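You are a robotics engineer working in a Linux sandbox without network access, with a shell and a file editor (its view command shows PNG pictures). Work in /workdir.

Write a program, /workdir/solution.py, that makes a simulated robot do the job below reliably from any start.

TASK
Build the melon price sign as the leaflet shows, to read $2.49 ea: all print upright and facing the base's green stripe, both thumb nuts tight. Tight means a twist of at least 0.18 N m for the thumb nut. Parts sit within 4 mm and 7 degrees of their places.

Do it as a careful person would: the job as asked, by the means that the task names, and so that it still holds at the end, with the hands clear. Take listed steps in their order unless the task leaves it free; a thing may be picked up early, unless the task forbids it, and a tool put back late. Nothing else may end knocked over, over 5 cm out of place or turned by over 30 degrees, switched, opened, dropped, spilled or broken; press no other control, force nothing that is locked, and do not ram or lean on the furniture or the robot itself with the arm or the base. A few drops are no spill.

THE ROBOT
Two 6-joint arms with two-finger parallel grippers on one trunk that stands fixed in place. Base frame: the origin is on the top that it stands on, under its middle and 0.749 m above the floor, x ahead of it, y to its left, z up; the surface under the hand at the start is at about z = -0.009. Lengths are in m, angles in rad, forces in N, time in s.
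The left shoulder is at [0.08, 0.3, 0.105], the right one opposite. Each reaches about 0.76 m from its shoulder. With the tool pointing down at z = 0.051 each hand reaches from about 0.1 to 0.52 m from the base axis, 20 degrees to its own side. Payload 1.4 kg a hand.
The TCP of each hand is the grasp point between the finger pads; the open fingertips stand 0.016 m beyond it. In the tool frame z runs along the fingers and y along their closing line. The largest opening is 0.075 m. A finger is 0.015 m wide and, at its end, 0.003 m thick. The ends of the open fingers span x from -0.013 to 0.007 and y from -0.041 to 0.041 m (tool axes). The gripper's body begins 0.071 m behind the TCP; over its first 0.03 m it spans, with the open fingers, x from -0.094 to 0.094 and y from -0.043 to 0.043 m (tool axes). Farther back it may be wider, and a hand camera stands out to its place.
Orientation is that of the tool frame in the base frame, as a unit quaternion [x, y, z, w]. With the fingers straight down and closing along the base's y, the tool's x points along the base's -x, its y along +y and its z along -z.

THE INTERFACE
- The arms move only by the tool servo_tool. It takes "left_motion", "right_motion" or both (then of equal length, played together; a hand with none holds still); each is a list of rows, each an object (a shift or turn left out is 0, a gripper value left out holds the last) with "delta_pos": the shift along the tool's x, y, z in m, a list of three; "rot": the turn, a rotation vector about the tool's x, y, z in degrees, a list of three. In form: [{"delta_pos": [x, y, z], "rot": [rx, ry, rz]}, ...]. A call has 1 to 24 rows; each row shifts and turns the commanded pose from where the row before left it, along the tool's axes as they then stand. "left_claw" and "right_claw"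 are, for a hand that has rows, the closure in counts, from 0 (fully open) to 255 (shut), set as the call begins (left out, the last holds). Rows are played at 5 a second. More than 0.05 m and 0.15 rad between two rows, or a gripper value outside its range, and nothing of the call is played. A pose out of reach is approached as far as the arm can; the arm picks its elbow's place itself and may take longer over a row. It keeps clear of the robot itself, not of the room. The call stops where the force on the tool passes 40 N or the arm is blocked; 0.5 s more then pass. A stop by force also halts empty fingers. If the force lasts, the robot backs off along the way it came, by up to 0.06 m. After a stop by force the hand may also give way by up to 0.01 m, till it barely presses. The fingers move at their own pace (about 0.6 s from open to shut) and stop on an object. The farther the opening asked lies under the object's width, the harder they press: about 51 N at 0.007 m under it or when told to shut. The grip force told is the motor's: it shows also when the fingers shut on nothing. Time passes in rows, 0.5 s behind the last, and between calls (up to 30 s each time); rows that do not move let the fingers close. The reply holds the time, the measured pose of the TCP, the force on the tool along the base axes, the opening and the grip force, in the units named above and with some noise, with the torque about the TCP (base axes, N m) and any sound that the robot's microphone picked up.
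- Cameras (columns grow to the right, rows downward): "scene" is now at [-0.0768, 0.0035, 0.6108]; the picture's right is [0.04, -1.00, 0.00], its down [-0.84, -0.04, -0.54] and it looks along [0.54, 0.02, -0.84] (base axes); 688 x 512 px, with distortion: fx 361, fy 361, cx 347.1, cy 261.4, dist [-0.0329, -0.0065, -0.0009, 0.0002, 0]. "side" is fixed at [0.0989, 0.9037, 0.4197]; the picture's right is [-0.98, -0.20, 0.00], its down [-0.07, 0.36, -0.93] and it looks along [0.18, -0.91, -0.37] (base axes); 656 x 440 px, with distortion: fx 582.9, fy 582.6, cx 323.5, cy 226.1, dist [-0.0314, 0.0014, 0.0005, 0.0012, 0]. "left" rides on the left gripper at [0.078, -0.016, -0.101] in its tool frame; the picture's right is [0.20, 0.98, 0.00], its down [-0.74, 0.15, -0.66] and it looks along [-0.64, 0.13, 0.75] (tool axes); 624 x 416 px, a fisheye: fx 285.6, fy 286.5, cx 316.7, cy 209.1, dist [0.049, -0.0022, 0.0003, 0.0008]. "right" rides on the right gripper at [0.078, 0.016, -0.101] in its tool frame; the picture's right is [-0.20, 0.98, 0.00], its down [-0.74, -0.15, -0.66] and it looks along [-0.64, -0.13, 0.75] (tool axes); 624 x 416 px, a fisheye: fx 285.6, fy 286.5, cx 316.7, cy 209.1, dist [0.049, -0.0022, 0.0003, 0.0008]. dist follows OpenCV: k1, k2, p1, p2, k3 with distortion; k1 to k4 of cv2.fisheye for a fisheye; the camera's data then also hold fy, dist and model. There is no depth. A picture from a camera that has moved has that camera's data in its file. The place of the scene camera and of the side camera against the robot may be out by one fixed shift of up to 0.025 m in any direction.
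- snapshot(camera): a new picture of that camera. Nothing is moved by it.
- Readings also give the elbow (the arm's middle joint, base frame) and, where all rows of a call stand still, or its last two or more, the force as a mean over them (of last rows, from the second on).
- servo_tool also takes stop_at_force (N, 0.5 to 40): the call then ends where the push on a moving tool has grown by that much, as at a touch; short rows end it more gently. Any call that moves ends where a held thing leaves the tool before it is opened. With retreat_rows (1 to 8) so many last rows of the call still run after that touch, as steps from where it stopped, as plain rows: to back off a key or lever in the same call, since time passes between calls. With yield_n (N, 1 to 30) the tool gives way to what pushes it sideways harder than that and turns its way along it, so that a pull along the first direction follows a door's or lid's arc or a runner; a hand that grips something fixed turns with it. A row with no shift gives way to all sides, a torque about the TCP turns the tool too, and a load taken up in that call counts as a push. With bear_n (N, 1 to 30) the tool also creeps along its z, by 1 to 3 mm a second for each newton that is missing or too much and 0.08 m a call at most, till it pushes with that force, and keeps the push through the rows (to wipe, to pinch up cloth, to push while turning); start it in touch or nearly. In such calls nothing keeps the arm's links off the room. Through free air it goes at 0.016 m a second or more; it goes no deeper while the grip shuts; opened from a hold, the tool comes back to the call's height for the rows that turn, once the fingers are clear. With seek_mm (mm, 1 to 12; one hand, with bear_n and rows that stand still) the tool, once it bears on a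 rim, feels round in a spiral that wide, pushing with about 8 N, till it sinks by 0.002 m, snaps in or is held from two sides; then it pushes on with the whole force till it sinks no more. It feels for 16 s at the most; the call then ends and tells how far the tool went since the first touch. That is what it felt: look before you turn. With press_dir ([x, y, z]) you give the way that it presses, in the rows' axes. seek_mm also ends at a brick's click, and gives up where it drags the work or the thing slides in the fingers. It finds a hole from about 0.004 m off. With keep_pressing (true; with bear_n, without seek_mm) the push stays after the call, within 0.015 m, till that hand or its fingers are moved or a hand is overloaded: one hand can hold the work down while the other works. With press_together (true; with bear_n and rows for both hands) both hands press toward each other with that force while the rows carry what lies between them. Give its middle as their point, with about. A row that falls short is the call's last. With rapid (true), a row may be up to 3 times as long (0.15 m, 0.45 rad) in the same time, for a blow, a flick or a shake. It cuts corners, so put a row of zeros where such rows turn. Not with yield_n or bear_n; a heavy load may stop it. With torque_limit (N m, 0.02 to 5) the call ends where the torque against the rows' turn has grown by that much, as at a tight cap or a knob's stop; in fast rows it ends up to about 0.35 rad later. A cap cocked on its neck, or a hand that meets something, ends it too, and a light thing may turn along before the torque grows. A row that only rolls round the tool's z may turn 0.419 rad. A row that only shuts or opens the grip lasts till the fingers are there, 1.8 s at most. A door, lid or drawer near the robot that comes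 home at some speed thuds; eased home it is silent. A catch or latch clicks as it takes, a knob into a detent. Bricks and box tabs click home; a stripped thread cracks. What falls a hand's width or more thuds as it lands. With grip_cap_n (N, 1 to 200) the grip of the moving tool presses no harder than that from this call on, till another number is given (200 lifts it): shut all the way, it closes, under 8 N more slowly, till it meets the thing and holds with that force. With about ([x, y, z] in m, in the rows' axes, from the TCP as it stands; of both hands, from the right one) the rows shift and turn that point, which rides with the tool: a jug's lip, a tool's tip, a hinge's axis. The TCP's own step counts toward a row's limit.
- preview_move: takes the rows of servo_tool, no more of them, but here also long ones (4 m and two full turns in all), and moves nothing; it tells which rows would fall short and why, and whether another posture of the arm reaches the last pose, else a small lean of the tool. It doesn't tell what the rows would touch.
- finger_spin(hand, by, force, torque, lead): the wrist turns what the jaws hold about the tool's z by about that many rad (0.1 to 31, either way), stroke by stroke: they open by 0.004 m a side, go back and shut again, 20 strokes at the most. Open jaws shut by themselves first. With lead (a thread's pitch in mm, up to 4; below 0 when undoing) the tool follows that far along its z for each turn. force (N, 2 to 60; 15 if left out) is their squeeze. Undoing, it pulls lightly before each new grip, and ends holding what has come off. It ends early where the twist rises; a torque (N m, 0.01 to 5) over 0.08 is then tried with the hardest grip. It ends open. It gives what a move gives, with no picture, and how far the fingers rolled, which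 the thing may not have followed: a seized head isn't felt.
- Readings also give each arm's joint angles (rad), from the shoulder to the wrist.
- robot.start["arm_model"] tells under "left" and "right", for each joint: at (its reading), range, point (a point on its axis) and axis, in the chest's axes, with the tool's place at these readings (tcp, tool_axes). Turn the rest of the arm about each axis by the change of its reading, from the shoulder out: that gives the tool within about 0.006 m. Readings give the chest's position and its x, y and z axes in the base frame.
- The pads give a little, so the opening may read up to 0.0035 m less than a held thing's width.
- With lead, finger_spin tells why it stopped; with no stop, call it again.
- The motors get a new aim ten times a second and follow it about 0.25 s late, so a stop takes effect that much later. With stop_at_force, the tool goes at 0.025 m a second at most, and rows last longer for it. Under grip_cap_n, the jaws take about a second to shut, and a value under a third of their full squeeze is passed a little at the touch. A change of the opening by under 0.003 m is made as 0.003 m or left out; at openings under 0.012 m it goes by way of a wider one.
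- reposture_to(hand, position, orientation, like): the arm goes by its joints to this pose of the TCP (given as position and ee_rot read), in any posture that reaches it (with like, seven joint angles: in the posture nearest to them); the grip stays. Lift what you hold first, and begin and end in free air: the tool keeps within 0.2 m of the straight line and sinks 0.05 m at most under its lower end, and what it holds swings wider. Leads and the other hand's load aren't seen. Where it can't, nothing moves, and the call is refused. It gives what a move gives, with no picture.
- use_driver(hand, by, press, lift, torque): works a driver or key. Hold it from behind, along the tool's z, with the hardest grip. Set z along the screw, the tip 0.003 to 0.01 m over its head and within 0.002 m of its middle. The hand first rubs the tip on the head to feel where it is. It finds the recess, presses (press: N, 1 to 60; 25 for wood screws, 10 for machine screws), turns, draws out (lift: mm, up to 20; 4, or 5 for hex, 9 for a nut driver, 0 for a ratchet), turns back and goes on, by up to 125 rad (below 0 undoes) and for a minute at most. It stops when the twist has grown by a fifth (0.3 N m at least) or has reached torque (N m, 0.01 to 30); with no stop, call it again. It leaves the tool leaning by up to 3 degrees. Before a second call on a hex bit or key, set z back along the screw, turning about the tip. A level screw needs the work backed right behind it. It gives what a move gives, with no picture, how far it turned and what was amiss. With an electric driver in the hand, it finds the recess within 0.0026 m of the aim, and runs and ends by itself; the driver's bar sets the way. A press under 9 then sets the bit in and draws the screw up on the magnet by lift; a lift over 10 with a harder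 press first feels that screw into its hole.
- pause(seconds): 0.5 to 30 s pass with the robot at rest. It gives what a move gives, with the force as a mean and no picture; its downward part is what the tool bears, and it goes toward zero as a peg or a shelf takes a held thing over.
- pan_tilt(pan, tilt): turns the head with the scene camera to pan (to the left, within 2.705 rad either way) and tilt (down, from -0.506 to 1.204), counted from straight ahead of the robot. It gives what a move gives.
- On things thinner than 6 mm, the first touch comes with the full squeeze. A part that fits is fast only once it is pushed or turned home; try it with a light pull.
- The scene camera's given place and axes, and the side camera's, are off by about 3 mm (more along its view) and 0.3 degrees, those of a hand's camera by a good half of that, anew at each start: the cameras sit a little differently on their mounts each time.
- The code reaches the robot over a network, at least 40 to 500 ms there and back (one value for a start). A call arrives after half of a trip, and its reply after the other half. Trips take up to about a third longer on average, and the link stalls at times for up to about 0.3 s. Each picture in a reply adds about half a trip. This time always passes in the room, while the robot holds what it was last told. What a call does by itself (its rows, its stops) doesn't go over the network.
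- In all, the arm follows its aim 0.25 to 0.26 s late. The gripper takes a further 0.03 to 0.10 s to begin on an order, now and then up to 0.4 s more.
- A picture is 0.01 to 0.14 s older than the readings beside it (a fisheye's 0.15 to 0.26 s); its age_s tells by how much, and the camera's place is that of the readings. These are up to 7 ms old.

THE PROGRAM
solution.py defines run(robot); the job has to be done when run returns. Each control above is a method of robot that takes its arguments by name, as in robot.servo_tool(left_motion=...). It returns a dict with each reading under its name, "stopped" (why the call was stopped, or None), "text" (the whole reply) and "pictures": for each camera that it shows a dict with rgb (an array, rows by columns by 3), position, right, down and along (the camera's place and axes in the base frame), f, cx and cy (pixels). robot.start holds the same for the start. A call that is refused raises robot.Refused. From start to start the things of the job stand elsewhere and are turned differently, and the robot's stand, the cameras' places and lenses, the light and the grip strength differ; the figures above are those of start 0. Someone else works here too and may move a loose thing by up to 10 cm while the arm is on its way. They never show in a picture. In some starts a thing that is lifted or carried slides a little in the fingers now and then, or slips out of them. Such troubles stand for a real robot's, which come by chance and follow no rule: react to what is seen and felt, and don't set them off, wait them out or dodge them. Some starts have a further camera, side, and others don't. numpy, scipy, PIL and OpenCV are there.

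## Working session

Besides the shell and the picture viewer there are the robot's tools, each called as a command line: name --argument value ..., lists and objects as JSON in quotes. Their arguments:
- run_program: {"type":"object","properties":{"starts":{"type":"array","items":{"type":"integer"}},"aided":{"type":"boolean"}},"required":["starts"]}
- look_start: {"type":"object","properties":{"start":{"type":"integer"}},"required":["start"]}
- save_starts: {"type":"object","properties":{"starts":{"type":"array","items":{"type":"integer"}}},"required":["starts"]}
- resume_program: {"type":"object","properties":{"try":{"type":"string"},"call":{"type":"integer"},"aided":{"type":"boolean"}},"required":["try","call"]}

Start 0 reads:
time: 0.0
left_position: [0.396, 0.2954, 0.1153]
left_ee_rot: [-0.001, 1.0, -0.004, -0.01]
left_contact_force: [0.1, -0.3, -1.2]
left_wrist_torque: [-0.01, -0.01, -0.01]
left_grip_width: 0.0749
left_finger_force: 0.0
left_joint angles: [0.009, 0.443, 0.0, 1.325, 1.395, 1.564, 0.01]
left_elbow: [0.193, 0.2991, 0.3438]
right_position: [0.3939, -0.2954, 0.1215]
right_ee_rot: [0.001, 1.0, 0.004, -0.022]
right_contact_force: [-0.1, -0.1, 0.1]
right_wrist_torque: [-0.04, 0.02, 0.02]
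right_grip_width: 0.0749
right_finger_force: 0.0
right_joint angles: [0.009, 0.459, 0.0, 1.281, 1.447, 1.562, 0.01]
right_elbow: [0.197, -0.299, 0.3419]
chest position: [0.0, -0.0, 0.105]
chest axes: [[1.0, 0.0, 0.0], [0.0, 1.0, 0.0], [0.0, 0.0, 1.0]]
head pan, tilt: [0.042, 0.998]
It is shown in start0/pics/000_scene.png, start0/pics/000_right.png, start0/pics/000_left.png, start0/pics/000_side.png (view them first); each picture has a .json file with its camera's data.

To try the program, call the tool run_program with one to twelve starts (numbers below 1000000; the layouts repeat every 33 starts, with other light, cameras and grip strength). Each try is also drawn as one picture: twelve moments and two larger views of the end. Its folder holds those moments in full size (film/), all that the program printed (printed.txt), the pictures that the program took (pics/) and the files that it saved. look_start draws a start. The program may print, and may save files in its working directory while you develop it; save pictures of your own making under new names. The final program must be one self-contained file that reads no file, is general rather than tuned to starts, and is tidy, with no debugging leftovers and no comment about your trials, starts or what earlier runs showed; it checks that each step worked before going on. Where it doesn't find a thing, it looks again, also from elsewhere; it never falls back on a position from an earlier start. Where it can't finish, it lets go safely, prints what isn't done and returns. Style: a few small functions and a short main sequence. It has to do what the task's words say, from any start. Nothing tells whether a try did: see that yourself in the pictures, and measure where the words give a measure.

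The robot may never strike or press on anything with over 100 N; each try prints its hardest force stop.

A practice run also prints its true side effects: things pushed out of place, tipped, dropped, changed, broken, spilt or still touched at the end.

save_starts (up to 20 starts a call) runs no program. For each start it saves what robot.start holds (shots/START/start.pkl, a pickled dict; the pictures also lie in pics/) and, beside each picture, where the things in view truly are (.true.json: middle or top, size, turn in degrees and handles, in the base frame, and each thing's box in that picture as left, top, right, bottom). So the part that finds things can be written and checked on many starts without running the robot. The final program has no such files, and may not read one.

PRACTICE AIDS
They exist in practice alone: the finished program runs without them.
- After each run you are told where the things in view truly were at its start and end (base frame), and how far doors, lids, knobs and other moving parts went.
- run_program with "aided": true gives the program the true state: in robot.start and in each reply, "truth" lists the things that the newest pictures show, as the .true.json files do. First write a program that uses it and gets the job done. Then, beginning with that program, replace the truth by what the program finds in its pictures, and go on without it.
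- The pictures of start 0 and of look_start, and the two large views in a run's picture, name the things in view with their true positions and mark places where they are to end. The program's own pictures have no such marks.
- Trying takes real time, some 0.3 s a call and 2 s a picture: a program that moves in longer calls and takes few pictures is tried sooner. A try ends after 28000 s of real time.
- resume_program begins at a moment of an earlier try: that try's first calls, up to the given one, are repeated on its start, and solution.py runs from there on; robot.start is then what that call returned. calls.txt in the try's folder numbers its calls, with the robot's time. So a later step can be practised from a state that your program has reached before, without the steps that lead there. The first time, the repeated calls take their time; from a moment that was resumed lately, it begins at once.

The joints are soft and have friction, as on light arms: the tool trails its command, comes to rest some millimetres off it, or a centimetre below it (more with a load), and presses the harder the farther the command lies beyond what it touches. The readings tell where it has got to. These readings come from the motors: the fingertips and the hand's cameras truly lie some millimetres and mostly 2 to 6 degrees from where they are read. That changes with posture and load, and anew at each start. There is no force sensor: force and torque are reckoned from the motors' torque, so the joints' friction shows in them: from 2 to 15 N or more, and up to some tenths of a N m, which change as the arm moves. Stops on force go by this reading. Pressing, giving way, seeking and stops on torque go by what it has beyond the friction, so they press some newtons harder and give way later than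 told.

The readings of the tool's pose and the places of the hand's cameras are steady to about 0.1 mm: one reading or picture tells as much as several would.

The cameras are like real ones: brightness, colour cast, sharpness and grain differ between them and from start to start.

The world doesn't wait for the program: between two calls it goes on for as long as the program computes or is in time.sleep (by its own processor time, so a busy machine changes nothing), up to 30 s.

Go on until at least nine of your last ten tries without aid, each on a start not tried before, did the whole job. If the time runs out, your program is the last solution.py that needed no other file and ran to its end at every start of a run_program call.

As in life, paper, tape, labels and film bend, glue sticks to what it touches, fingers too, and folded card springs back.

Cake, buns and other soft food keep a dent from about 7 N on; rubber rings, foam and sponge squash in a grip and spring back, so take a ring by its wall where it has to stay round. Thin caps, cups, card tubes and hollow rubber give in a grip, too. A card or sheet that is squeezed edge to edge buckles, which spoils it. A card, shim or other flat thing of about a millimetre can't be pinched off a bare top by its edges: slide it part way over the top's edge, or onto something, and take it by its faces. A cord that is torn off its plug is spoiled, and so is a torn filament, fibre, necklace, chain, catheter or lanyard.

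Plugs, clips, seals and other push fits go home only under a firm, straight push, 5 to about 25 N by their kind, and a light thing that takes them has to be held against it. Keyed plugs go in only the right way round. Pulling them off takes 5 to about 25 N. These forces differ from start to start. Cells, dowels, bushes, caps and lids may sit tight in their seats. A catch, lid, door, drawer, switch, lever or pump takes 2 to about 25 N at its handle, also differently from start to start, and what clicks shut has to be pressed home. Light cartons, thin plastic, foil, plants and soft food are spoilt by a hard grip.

```bash
cd /workdir; ls -laR . | head -50; cat start0/pics/*.json; nproc; free -g; python3 -c "import cv2, scipy, numpy; print(cv2.__version__, scipy.__version__, numpy.__version__)"
```

```text
.:
total 16
drwxr-xr-x  4 agent agent 4096 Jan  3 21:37 .
drwxr-xr-x 22 root  root  4096 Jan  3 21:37 ..
drwxr-xr-x  2 agent agent 4096 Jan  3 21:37 pics
drwxr-xr-x  3 agent agent 4096 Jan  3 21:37 start0

./pics:
total 8
drwxr-xr-x 2 agent agent 4096 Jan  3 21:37 .
drwxr-xr-x 4 agent agent 4096 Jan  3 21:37 ..

./start0:
total 12
drwxr-xr-x 3 agent agent 4096 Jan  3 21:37 .
drwxr-xr-x 4 agent agent 4096 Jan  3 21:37 ..
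drwxr-xr-x 2 agent agent 4096 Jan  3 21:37 pics

./start0/pics:
total 1596
drwxr-xr-x 2 agent agent   4096 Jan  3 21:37 .
drwxr-xr-x 3 agent agent   4096 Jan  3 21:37 ..
-rw-r--r-- 1 agent agent    270 Jan  1  1970 000_left.json
-rw-r--r-- 1 agent agent 316218 Jan  1  1970 000_left.png
-rw-r--r-- 1 agent agent    273 Jan  1  1970 000_right.json
-rw-r--r-- 1 agent agent 379579 Jan  1  1970 000_right.png
-rw-r--r-- 1 agent agent    277 Jan  1  1970 000_scene.json
-rw-r--r-- 1 agent agent 509496 Jan  1  1970 000_scene.png
-rw-r--r-- 1 agent agent    277 Jan  1  1970 000_side.json
-rw-r--r-- 1 agent agent 396677 Jan  1  1970 000_side.png
{"position": [0.32, 0.2784, 0.2177], "right": [-0.2038, 0.979, -0.0013], "down": [0.752, 0.1574, 0.6401], "along": [0.6268, 0.1295, -0.7683], "f": 285.6, "cx": 316.7, "cy": 209.1, "fy": 286.5, "dist": [0.049, -0.0022, 0.0003, 0.0008], "model": "fisheye", "age_s": 0.213}{"position": [0.3197, -0.2795, 0.2263], "right": [0.205, 0.9788, -0.0003], "down": [0.7664, -0.1603, 0.6219], "along": [0.6088, -0.1278, -0.783], "f": 285.6, "cx": 316.7, "cy": 209.1, "fy": 286.5, "dist": [0.049, -0.0022, 0.0003, 0.0008], "model": "fisheye", "age_s": 0.23}{"position": [-0.0768, 0.0035, 0.6108], "right": [0.0425, -0.9991, 0.0], "down": [-0.8399, -0.0357, -0.5415], "along": [0.541, 0.023, -0.8407], "f": 361.0, "cx": 347.1, "cy": 261.4, "fy": 361.0, "dist": [-0.0329, -0.0065, -0.0009, 0.0002, 0], "model": "radial", "age_s": 0.069}{"position": [0.0989, 0.9037, 0.4197], "right": [-0.9803, -0.1976, 0.0], "down": [-0.0722, 0.3583, -0.9308], "along": [0.1839, -0.9124, -0.3656], "f": 582.9, "cx": 323.5, "cy": 226.1, "fy": 582.6, "dist": [-0.0314, 0.0014, 0.0005, 0.0012, 0], "model": "radial", "age_s": 0.096}2
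               total        used        free      shared  buff/cache   available
Mem:               3           0           3           0           0           3
Swap:              0           0           0
4.12.0 1.16.1 2.3.5
```

View /workdir/start0/pics/000_scene.png

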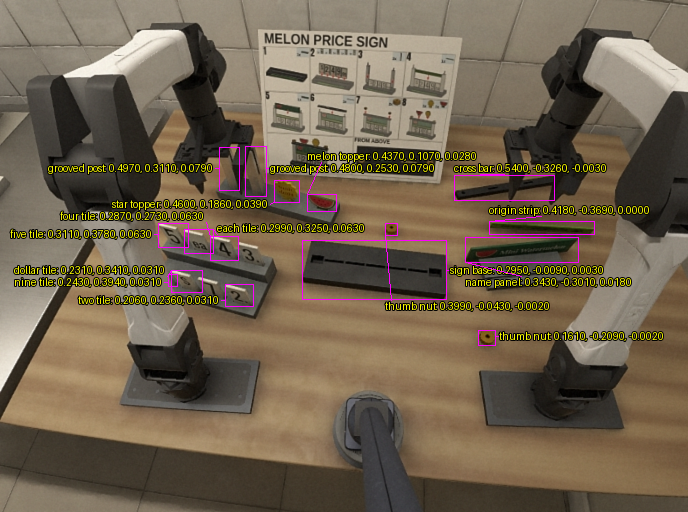

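View /workdir/start0/pics/000_right.png

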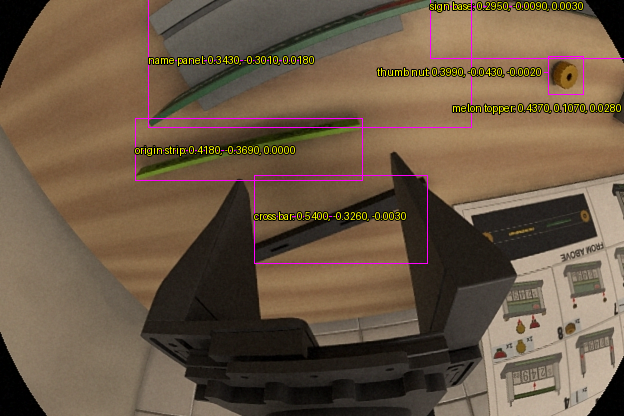

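View /workdir/start0/pics/000_left.png

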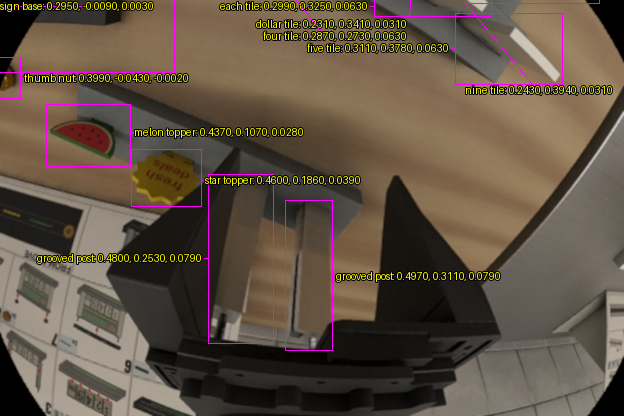

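View /workdir/start0/pics/000_side.png

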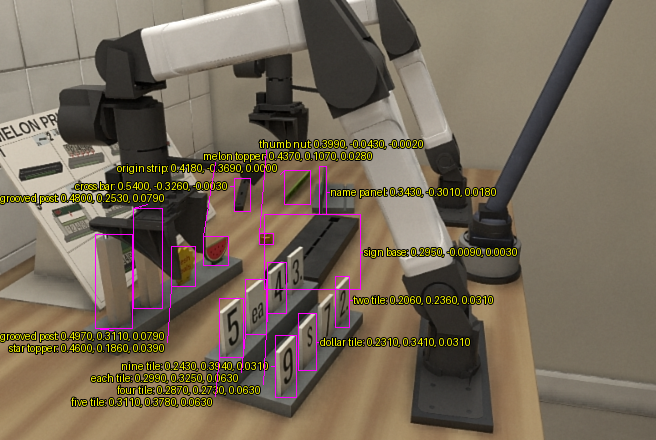

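save_starts --starts '[0,1,2,3,4,5,6,7,8,9,10,11,12,13,14,15,16,17,18,19]'

```text
shots/0: start.pkl, pics/000_scene.true.json, pics/000_right.true.json, pics/000_left.true.json, pics/000_side.true.json
shots/1: start.pkl, pics/000_scene.true.json, pics/000_right.true.json, pics/000_left.true.json, pics/000_side.true.json
shots/2: start.pkl, pics/000_scene.true.json, pics/000_right.true.json, pics/000_left.true.json, pics/000_side.true.json
shots/3: start.pkl, pics/000_scene.true.json, pics/000_right.true.json, pics/000_left.true.json, pics/000_side.true.json
shots/4: start.pkl, pics/000_scene.true.json, pics/000_right.true.json, pics/000_left.true.json, pics/000_side.true.json
shots/5: start.pkl, pics/000_scene.true.json, pics/000_right.true.json, pics/000_left.true.json, pics/000_side.true.json
shots/6: start.pkl, pics/000_scene.true.json, pics/000_right.true.json, pics/000_left.true.json, pics/000_side.true.json
shots/7: start.pkl, pics/000_scene.true.json, pics/000_right.true.json, pics/000_left.true.json, pics/000_side.true.json
shots/8: start.pkl, pics/000_scene.true.json, pics/000_right.true.json, pics/000_left.true.json, pics/000_side.true.json
shots/9: start.pkl, pics/000_scene.true.json, pics/000_right.true.json, pics/000_left.true.json, pics/000_side.true.json
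shots/10: start.pkl, pics/000_scene.true.json, pics/000_right.true.json, pics/000_left.true.json, pics/000_side.true.json
shots/11: start.pkl, pics/000_scene.true.json, pics/000_right.true.json, pics/000_left.true.json, pics/000_side.true.json
shots/12: start.pkl, pics/000_scene.true.json, pics/000_right.true.json, pics/000_left.true.json, pics/000_side.true.json
shots/13: start.pkl, pics/000_scene.true.json, pics/000_right.true.json, pics/000_left.true.json, pics/000_side.true.json
shots/14: start.pkl, pics/000_scene.true.json, pics/000_right.true.json, pics/000_left.true.json, pics/000_side.true.json
shots/15: start.pkl, pics/000_scene.true.json, pics/000_right.true.json, pics/000_left.true.json, pics/000_side.true.json
shots/16: start.pkl, pics/000_scene.true.json, pics/000_right.true.json, pics/000_left.true.json, pics/000_side.true.json
shots/17: start.pkl, pics/000_scene.true.json, pics/000_right.true.json, pics/000_left.true.json, pics/000_side.true.json
shots/18: start.pkl, pics/000_scene.true.json, pics/000_right.true.json, pics/000_left.true.json, pics/000_side.true.json
shots/19: start.pkl, pics/000_scene.true.json, pics/000_right.true.json, pics/000_left.true.json, pics/000_side.true.json
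```

save_starts --starts '[20,21,22,23,24,25,26,27,28,29,30,31,32,33,34,35,36,37,38,39]'

```text
shots/20: start.pkl, pics/000_scene.true.json, pics/000_right.true.json, pics/000_left.true.json, pics/000_side.true.json
shots/21: start.pkl, pics/000_scene.true.json, pics/000_right.true.json, pics/000_left.true.json, pics/000_side.true.json
shots/22: start.pkl, pics/000_scene.true.json, pics/000_right.true.json, pics/000_left.true.json, pics/000_side.true.json
shots/23: start.pkl, pics/000_scene.true.json, pics/000_right.true.json, pics/000_left.true.json, pics/000_side.true.json
shots/24: start.pkl, pics/000_scene.true.json, pics/000_right.true.json, pics/000_left.true.json, pics/000_side.true.json
shots/25: start.pkl, pics/000_scene.true.json, pics/000_right.true.json, pics/000_left.true.json, pics/000_side.true.json
shots/26: start.pkl, pics/000_scene.true.json, pics/000_right.true.json, pics/000_left.true.json, pics/000_side.true.json
shots/27: start.pkl, pics/000_scene.true.json, pics/000_right.true.json, pics/000_left.true.json, pics/000_side.true.json
shots/28: start.pkl, pics/000_scene.true.json, pics/000_right.true.json, pics/000_left.true.json, pics/000_side.true.json
shots/29: start.pkl, pics/000_scene.true.json, pics/000_right.true.json, pics/000_left.true.json, pics/000_side.true.json
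shots/30: start.pkl, pics/000_scene.true.json, pics/000_right.true.json, pics/000_left.true.json, pics/000_side.true.json
shots/31: start.pkl, pics/000_scene.true.json, pics/000_right.true.json, pics/000_left.true.json, pics/000_side.true.json
shots/32: start.pkl, pics/000_scene.true.json, pics/000_right.true.json, pics/000_left.true.json, pics/000_side.true.json
shots/33: start.pkl, pics/000_scene.true.json, pics/000_right.true.json, pics/000_left.true.json, pics/000_side.true.json
shots/34: start.pkl, pics/000_scene.true.json, pics/000_right.true.json, pics/000_left.true.json, pics/000_side.true.json
shots/35: start.pkl, pics/000_scene.true.json, pics/000_right.true.json, pics/000_left.true.json, pics/000_side.true.json
shots/36: start.pkl, pics/000_scene.true.json, pics/000_right.true.json, pics/000_left.true.json, pics/000_side.true.json
shots/37: start.pkl, pics/000_scene.true.json, pics/000_right.true.json, pics/000_left.true.json, pics/000_side.true.json
shots/38: start.pkl, pics/000_scene.true.json, pics/000_right.true.json, pics/000_left.true.json, pics/000_side.true.json
shots/39: start.pkl, pics/000_scene.true.json, pics/000_right.true.json, pics/000_left.true.json, pics/000_side.true.json
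```

```bash
cd /workdir; ls -R shots/0; cat shots/0/pics/000_scene.true.json; python3 -c "
import pickle
d=pickle.load(open('shots/0/start.pkl','rb'))
for k,v in d.items():
    if k=='pictures':
        for c,p in v.items():
            print(c,{kk:(vv if kk!='rgb' else vv.shape) for kk,vv in p.items()})
    else: print(k,':',v)
"
```

```text
shots/0:
pics
start.pkl

shots/0/pics:
000_left.json
000_left.png
000_left.true.json
000_right.json
000_right.png
000_right.true.json
000_scene.json
000_scene.png
000_scene.true.json
000_side.json
000_side.png
000_side.true.json
{"time_s": 0.0, "things": [{"name": "sign base", "centre": [0.295, -0.009, 0.003], "size": [0.274, 0.09, 0.024], "yaw": 85.0, "tilt": 0, "foot_top_z": [-0.009, 0.015], "box": [302, 240, 446, 299]}, {"name": "nine tile", "centre": [0.243, 0.394, 0.031], "size": [0.037, 0.005, 0.068], "yaw": -103.0, "tilt": 0, "foot_top_z": [-0.003, 0.065], "box": [168, 274, 177, 286]}, {"name": "dollar tile", "centre": [0.231, 0.341, 0.031], "size": [0.037, 0.005, 0.068], "yaw": -103.0, "tilt": 0, "foot_top_z": [-0.003, 0.065], "box": [171, 270, 202, 292]}, {"name": "two tile", "centre": [0.206, 0.236, 0.031], "size": [0.037, 0.005, 0.068], "yaw": -103.0, "tilt": 0, "foot_top_z": [-0.003, 0.065], "box": [225, 284, 253, 306]}, {"name": "each tile", "centre": [0.299, 0.325, 0.063], "size": [0.037, 0.005, 0.068], "yaw": -103.0, "tilt": 0, "foot_top_z": [0.029, 0.097], "box": [184, 229, 213, 253]}, {"name": "four tile", "centre": [0.287, 0.273, 0.063], "size": [0.037, 0.005, 0.068], "yaw": -103.0, "tilt": 0, "foot_top_z": [0.029, 0.097], "box": [210, 236, 238, 260]}, {"name": "grooved post", "centre": [0.497, 0.311, 0.079], "size": [0.024, 0.018, 0.166], "yaw": -106.0, "tilt": 0, "foot_top_z": [-0.004, 0.162], "box": [219, 147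, 239, 190]}, {"name": "grooved post", "centre": [0.48, 0.253, 0.079], "size": [0.024, 0.018, 0.166], "yaw": -106.0, "tilt": 0, "foot_top_z": [-0.004, 0.162], "box": [245, 146, 266, 196]}, {"name": "origin strip", "centre": [0.418, -0.369, 0.0], "size": [0.22, 0.004, 0.018], "yaw": -92.0, "tilt": 0, "foot_top_z": [-0.009, 0.009], "box": [489, 221, 594, 234]}, {"name": "name panel", "centre": [0.343, -0.301, 0.018], "size": [0.22, 0.004, 0.047], "yaw": -81.0, "tilt": 0, "foot_top_z": [-0.005, 0.042], "box": [465, 237, 578, 262]}, {"name": "cross bar", "centre": [0.54, -0.326, -0.003], "size": [0.268, 0.02, 0.012], "yaw": 104.0, "tilt": 0, "foot_top_z": [-0.009, 0.003], "box": [454, 175, 554, 200]}, {"name": "melon topper", "centre": [0.437, 0.107, 0.028], "size": [0.064, 0.004, 0.044], "yaw": -106.0, "tilt": 0, "foot_top_z": [0.006, 0.05], "box": [307, 194, 336, 211]}, {"name": "star topper", "centre": [0.46, 0.186, 0.039], "size": [0.056, 0.004, 0.067], "yaw": -106.0, "tilt": 0, "foot_top_z": [0.006, 0.073], "box": [274, 180, 299, 202]}, {"name": "thumb nut", "centre": [0.161, -0.209, -0.002], "size": [0.026, 0.026, 0.015], "yaw": -155.0, "tilt": 0, "foot_top_z": [-0.009, 0.006], "box": [478, 330, 495, 345]}, {"name": "thumb nut", "centre": [0.399, -0.043, -0.002], "size": [0.026, 0.026, 0.015], "yaw": 59.0, "tilt": 0, "foot_top_z": [-0.009, 0.006], "box": [385, 223, 397, 235]}, {"name": "five tile", "centre": [0.311, 0.378, 0.063], "size": [0.037, 0.005, 0.068], "yaw": -103.0, "tilt": 0, "foot_top_z": [0.029, 0.097], "box": [158, 223, 188, 247]}]}stopped : None
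text : time: 0.0
left_position: [0.396, 0.2954, 0.1153]
left_ee_rot: [-0.001, 1.0, -0.004, -0.01]
left_contact_force: [0.1, -0.3, -1.2]
left_wrist_torque: [-0.01, -0.01, -0.01]
left_grip_width: 0.0749
left_finger_force: 0.0
left_joint angles: [0.009, 0.443, 0.0, 1.325, 1.395, 1.564, 0.01]
left_elbow: [0.193, 0.2991, 0.3438]
right_position: [0.3939, -0.2954, 0.1215]
right_ee_rot: [0.001, 1.0, 0.004, -0.022]
right_contact_force: [-0.1, -0.1, 0.1]
right_wrist_torque: [-0.04, 0.02, 0.02]
right_grip_width: 0.0749
right_finger_force: 0.0
right_joint angles: [0.009, 0.459, 0.0, 1.281, 1.447, 1.562, 0.01]
right_elbow: [0.197, -0.299, 0.3419]
chest position: [0.0, -0.0, 0.105]
chest axes: [[1.0, 0.0, 0.0], [0.0, 1.0, 0.0], [0.0, 0.0, 1.0]]
head pan, tilt: [0.042, 0.998]
time : 0.0
left_position : [0.396, 0.2954, 0.1153]
left_ee_rot : [-0.001, 1.0, -0.004, -0.01]
left_contact_force : [0.1, -0.3, -1.2]
left_wrist_torque : [-0.01, -0.01, -0.01]
left_grip_width : 0.0749
left_finger_force : 0.0
left_joint angles : [0.009, 0.443, 0.0, 1.325, 1.395, 1.564, 0.01]
left_elbow : [0.193, 0.2991, 0.3438]
right_position : [0.3939, -0.2954, 0.1215]
right_ee_rot : [0.001, 1.0, 0.004, -0.022]
right_contact_force : [-0.1, -0.1, 0.1]
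right_wrist_torque : [-0.04, 0.02, 0.02]
right_grip_width : 0.0749
right_finger_force : 0.0
right_joint angles : [0.009, 0.459, 0.0, 1.281, 1.447, 1.562, 0.01]
right_elbow : [0.197, -0.299, 0.3419]
chest position : [0.0, -0.0, 0.105]
chest axes : [[1.0, 0.0, 0.0], [0.0, 1.0, 0.0], [0.0, 0.0, 1.0]]
head pan, tilt : [0.042, 0.998]
scene {'position': array([-0.0768,  0.0035,  0.6108]), 'right': array([ 0.0425, -0.9991,  0.    ]), 'down': array([-0.8399, -0.0357, -0.5415]), 'along': array([ 0.541 ,  0.023 , -0.8407]), 'f': 361.0, 'cx': 347.1, 'cy': 261.4, 'fy': 361.0, 'dist': array([-0.0329, -0.0065, -0.0009,  0.0002,  0.    ]), 'model': 'radial', 'age_s': 0.069, 'rgb': (512, 688, 3)}
right {'position': array([ 0.3197, -0.2795,  0.2263]), 'right': array([ 2.050e-01,  9.788e-01, -3.000e-04]), 'down': array([ 0.7664, -0.1603,  0.6219]), 'along': array([ 0.6088, -0.1278, -0.783 ]), 'f': 285.6, 'cx': 316.7, 'cy': 209.1, 'fy': 286.5, 'dist': array([ 0.049 , -0.0022,  0.0003,  0.0008]), 'model': 'fisheye', 'age_s': 0.23, 'rgb': (416, 624, 3)}
left {'position': array([0.32  , 0.2784, 0.2177]), 'right': array([-0.2038,  0.979 , -0.0013]), 'down': array([0.752 , 0.1574, 0.6401]), 'along': array([ 0.6268,  0.1295, -0.7683]), 'f': 285.6, 'cx': 316.7, 'cy': 209.1, 'fy': 286.5, 'dist': array([ 0.049 , -0.0022,  0.0003,  0.0008]), 'model': 'fisheye', 'age_s': 0.213, 'rgb': (416, 624, 3)}
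side {'position': array([0.0989, 0.9037, 0.4197]), 'right': array([-0.9803, -0.1976,  0.    ]), 'down': array([-0.0722,  0.3583, -0.9308]), 'along': array([ 0.1839, -0.9124, -0.3656]), 'f': 582.9, 'cx': 323.5, 'cy': 226.1, 'fy': 582.6, 'dist': array([-0.0314,  0.0014,  0.0005,  0.0012,  0.    ]), 'model': 'radial', 'age_s': 0.096, 'rgb': (440, 656, 3)}
arm_model : {'left': {'at': [0.00873, 0.44262, 0.0, 1.3254, 1.39469, 1.56416, 0.01012], 'range': [[-2.58309, 3.01942], [-1.53589, 2.05949], [0.0, 0.0], [0.03491, 3.05433], [-1.53589, 1.53589], [0.03491, 3.10669], [-2.05949, 2.05949]], 'point': [[0.06, 0.3, -0.0409], [0.08, 0.2998, 0.0], [0.08, 0.2998, 0.0], [0.1931, 0.2988, 0.2386], [0.4451, 0.2966, 0.2494], [0.483, 0.2963, 0.1746], [0.4428, 0.2964, 0.1401]], 'axis': [[0.0, 0.0, -1.0], [0.0088, 1.0, 0.0], [0.0, 0.0, 0.0], [0.0088, 1.0, 0.0], [0.0088, 1.0, 0.0], [0.9997, -0.0088, -0.0211], [0.0212, 0.0064, 0.9998]], 'slides': [False, False, False, False, False, False, False], 'tcp': [0.396, 0.2955, 0.0101], 'tool_axes': [[-0.9998, -0.0013, 0.0212], [-0.0014, 1.0, -0.0064], [-0.0212, -0.0064, -0.9998]]}, 'right': {'at': [0.00855, 0.45867, 0.0, 1.28072, 1.44635, 1.56277, 0.01012], 'range': [[-2.58309, 3.01942], [-1.53589, 2.05949], [0.0, 0.0], [0.03491, 3.05433], [-1.53589, 1.53589], [0.03491, 3.10669], [-2.05949, 2.05949]], 'point': [[0.06, -0.3, -0.0409], [0.08, -0.2998, 0.0], [0.08, -0.2998, 0.0], [0.1969, -0.2988, 0.2367], [0.4485, -0.2966, 0.2548], [0.4847, -0.2963, 0.1791], [0.4436, -0.2964, 0.1456]], 'axis': [[0.0, 0.0, 1.0], [-0.0086, 1.0, 0.0], [0.0, 0.0, 0.0], [-0.0086, 1.0, 0.0], [-0.0086, 1.0, 0.0], [-0.999, -0.0086, 0.0443], [-0.0443, 0.0077, -0.999]], 'slides': [False, False, False, False, False, False, False], 'tcp': [0.3939, -0.2953, 0.0167], 'tool_axes': [[-0.999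, 0.0015, 0.0443], [0.0018, 1.0, 0.0076], [-0.0443, 0.0077, -0.999]]}}
```

```bash
cd /workdir; mkdir -p dev view; cat > dev/mont.py <<'E'
import pickle, cv2, numpy as np, sys
def load(s): return pickle.load(open(f'/workdir/shots/{s}/start.pkl','rb'))
def mont(ims, cols):
    h=max(i.shape[0] for i in ims); w=max(i.shape[1] for i in ims)
    rows=(len(ims)+cols-1)//cols
    out=np.zeros((rows*h,cols*w,3),np.uint8)
    for k,i in enumerate(ims):
        out[k//cols*h:k//cols*h+i.shape[0],k%cols*w:k%cols*w+i.shape[1]]=i
    return out
def save(n,im): cv2.imwrite('/workdir/view/'+n, im[...,::-1])
E
python3 -c "
import sys; sys.path.insert(0,'dev')
from mont import *
save('a.png',mont([load(s)['pictures']['scene']['rgb'] for s in range(1,7)],3))
im=load(0)['pictures']['scene']['rgb']
save('b.png',cv2.resize(im[20:200,250:470],None,fx=6,fy=6,interpolation=cv2.INTER_CUBIC))
"
```

```text
(no output)
```

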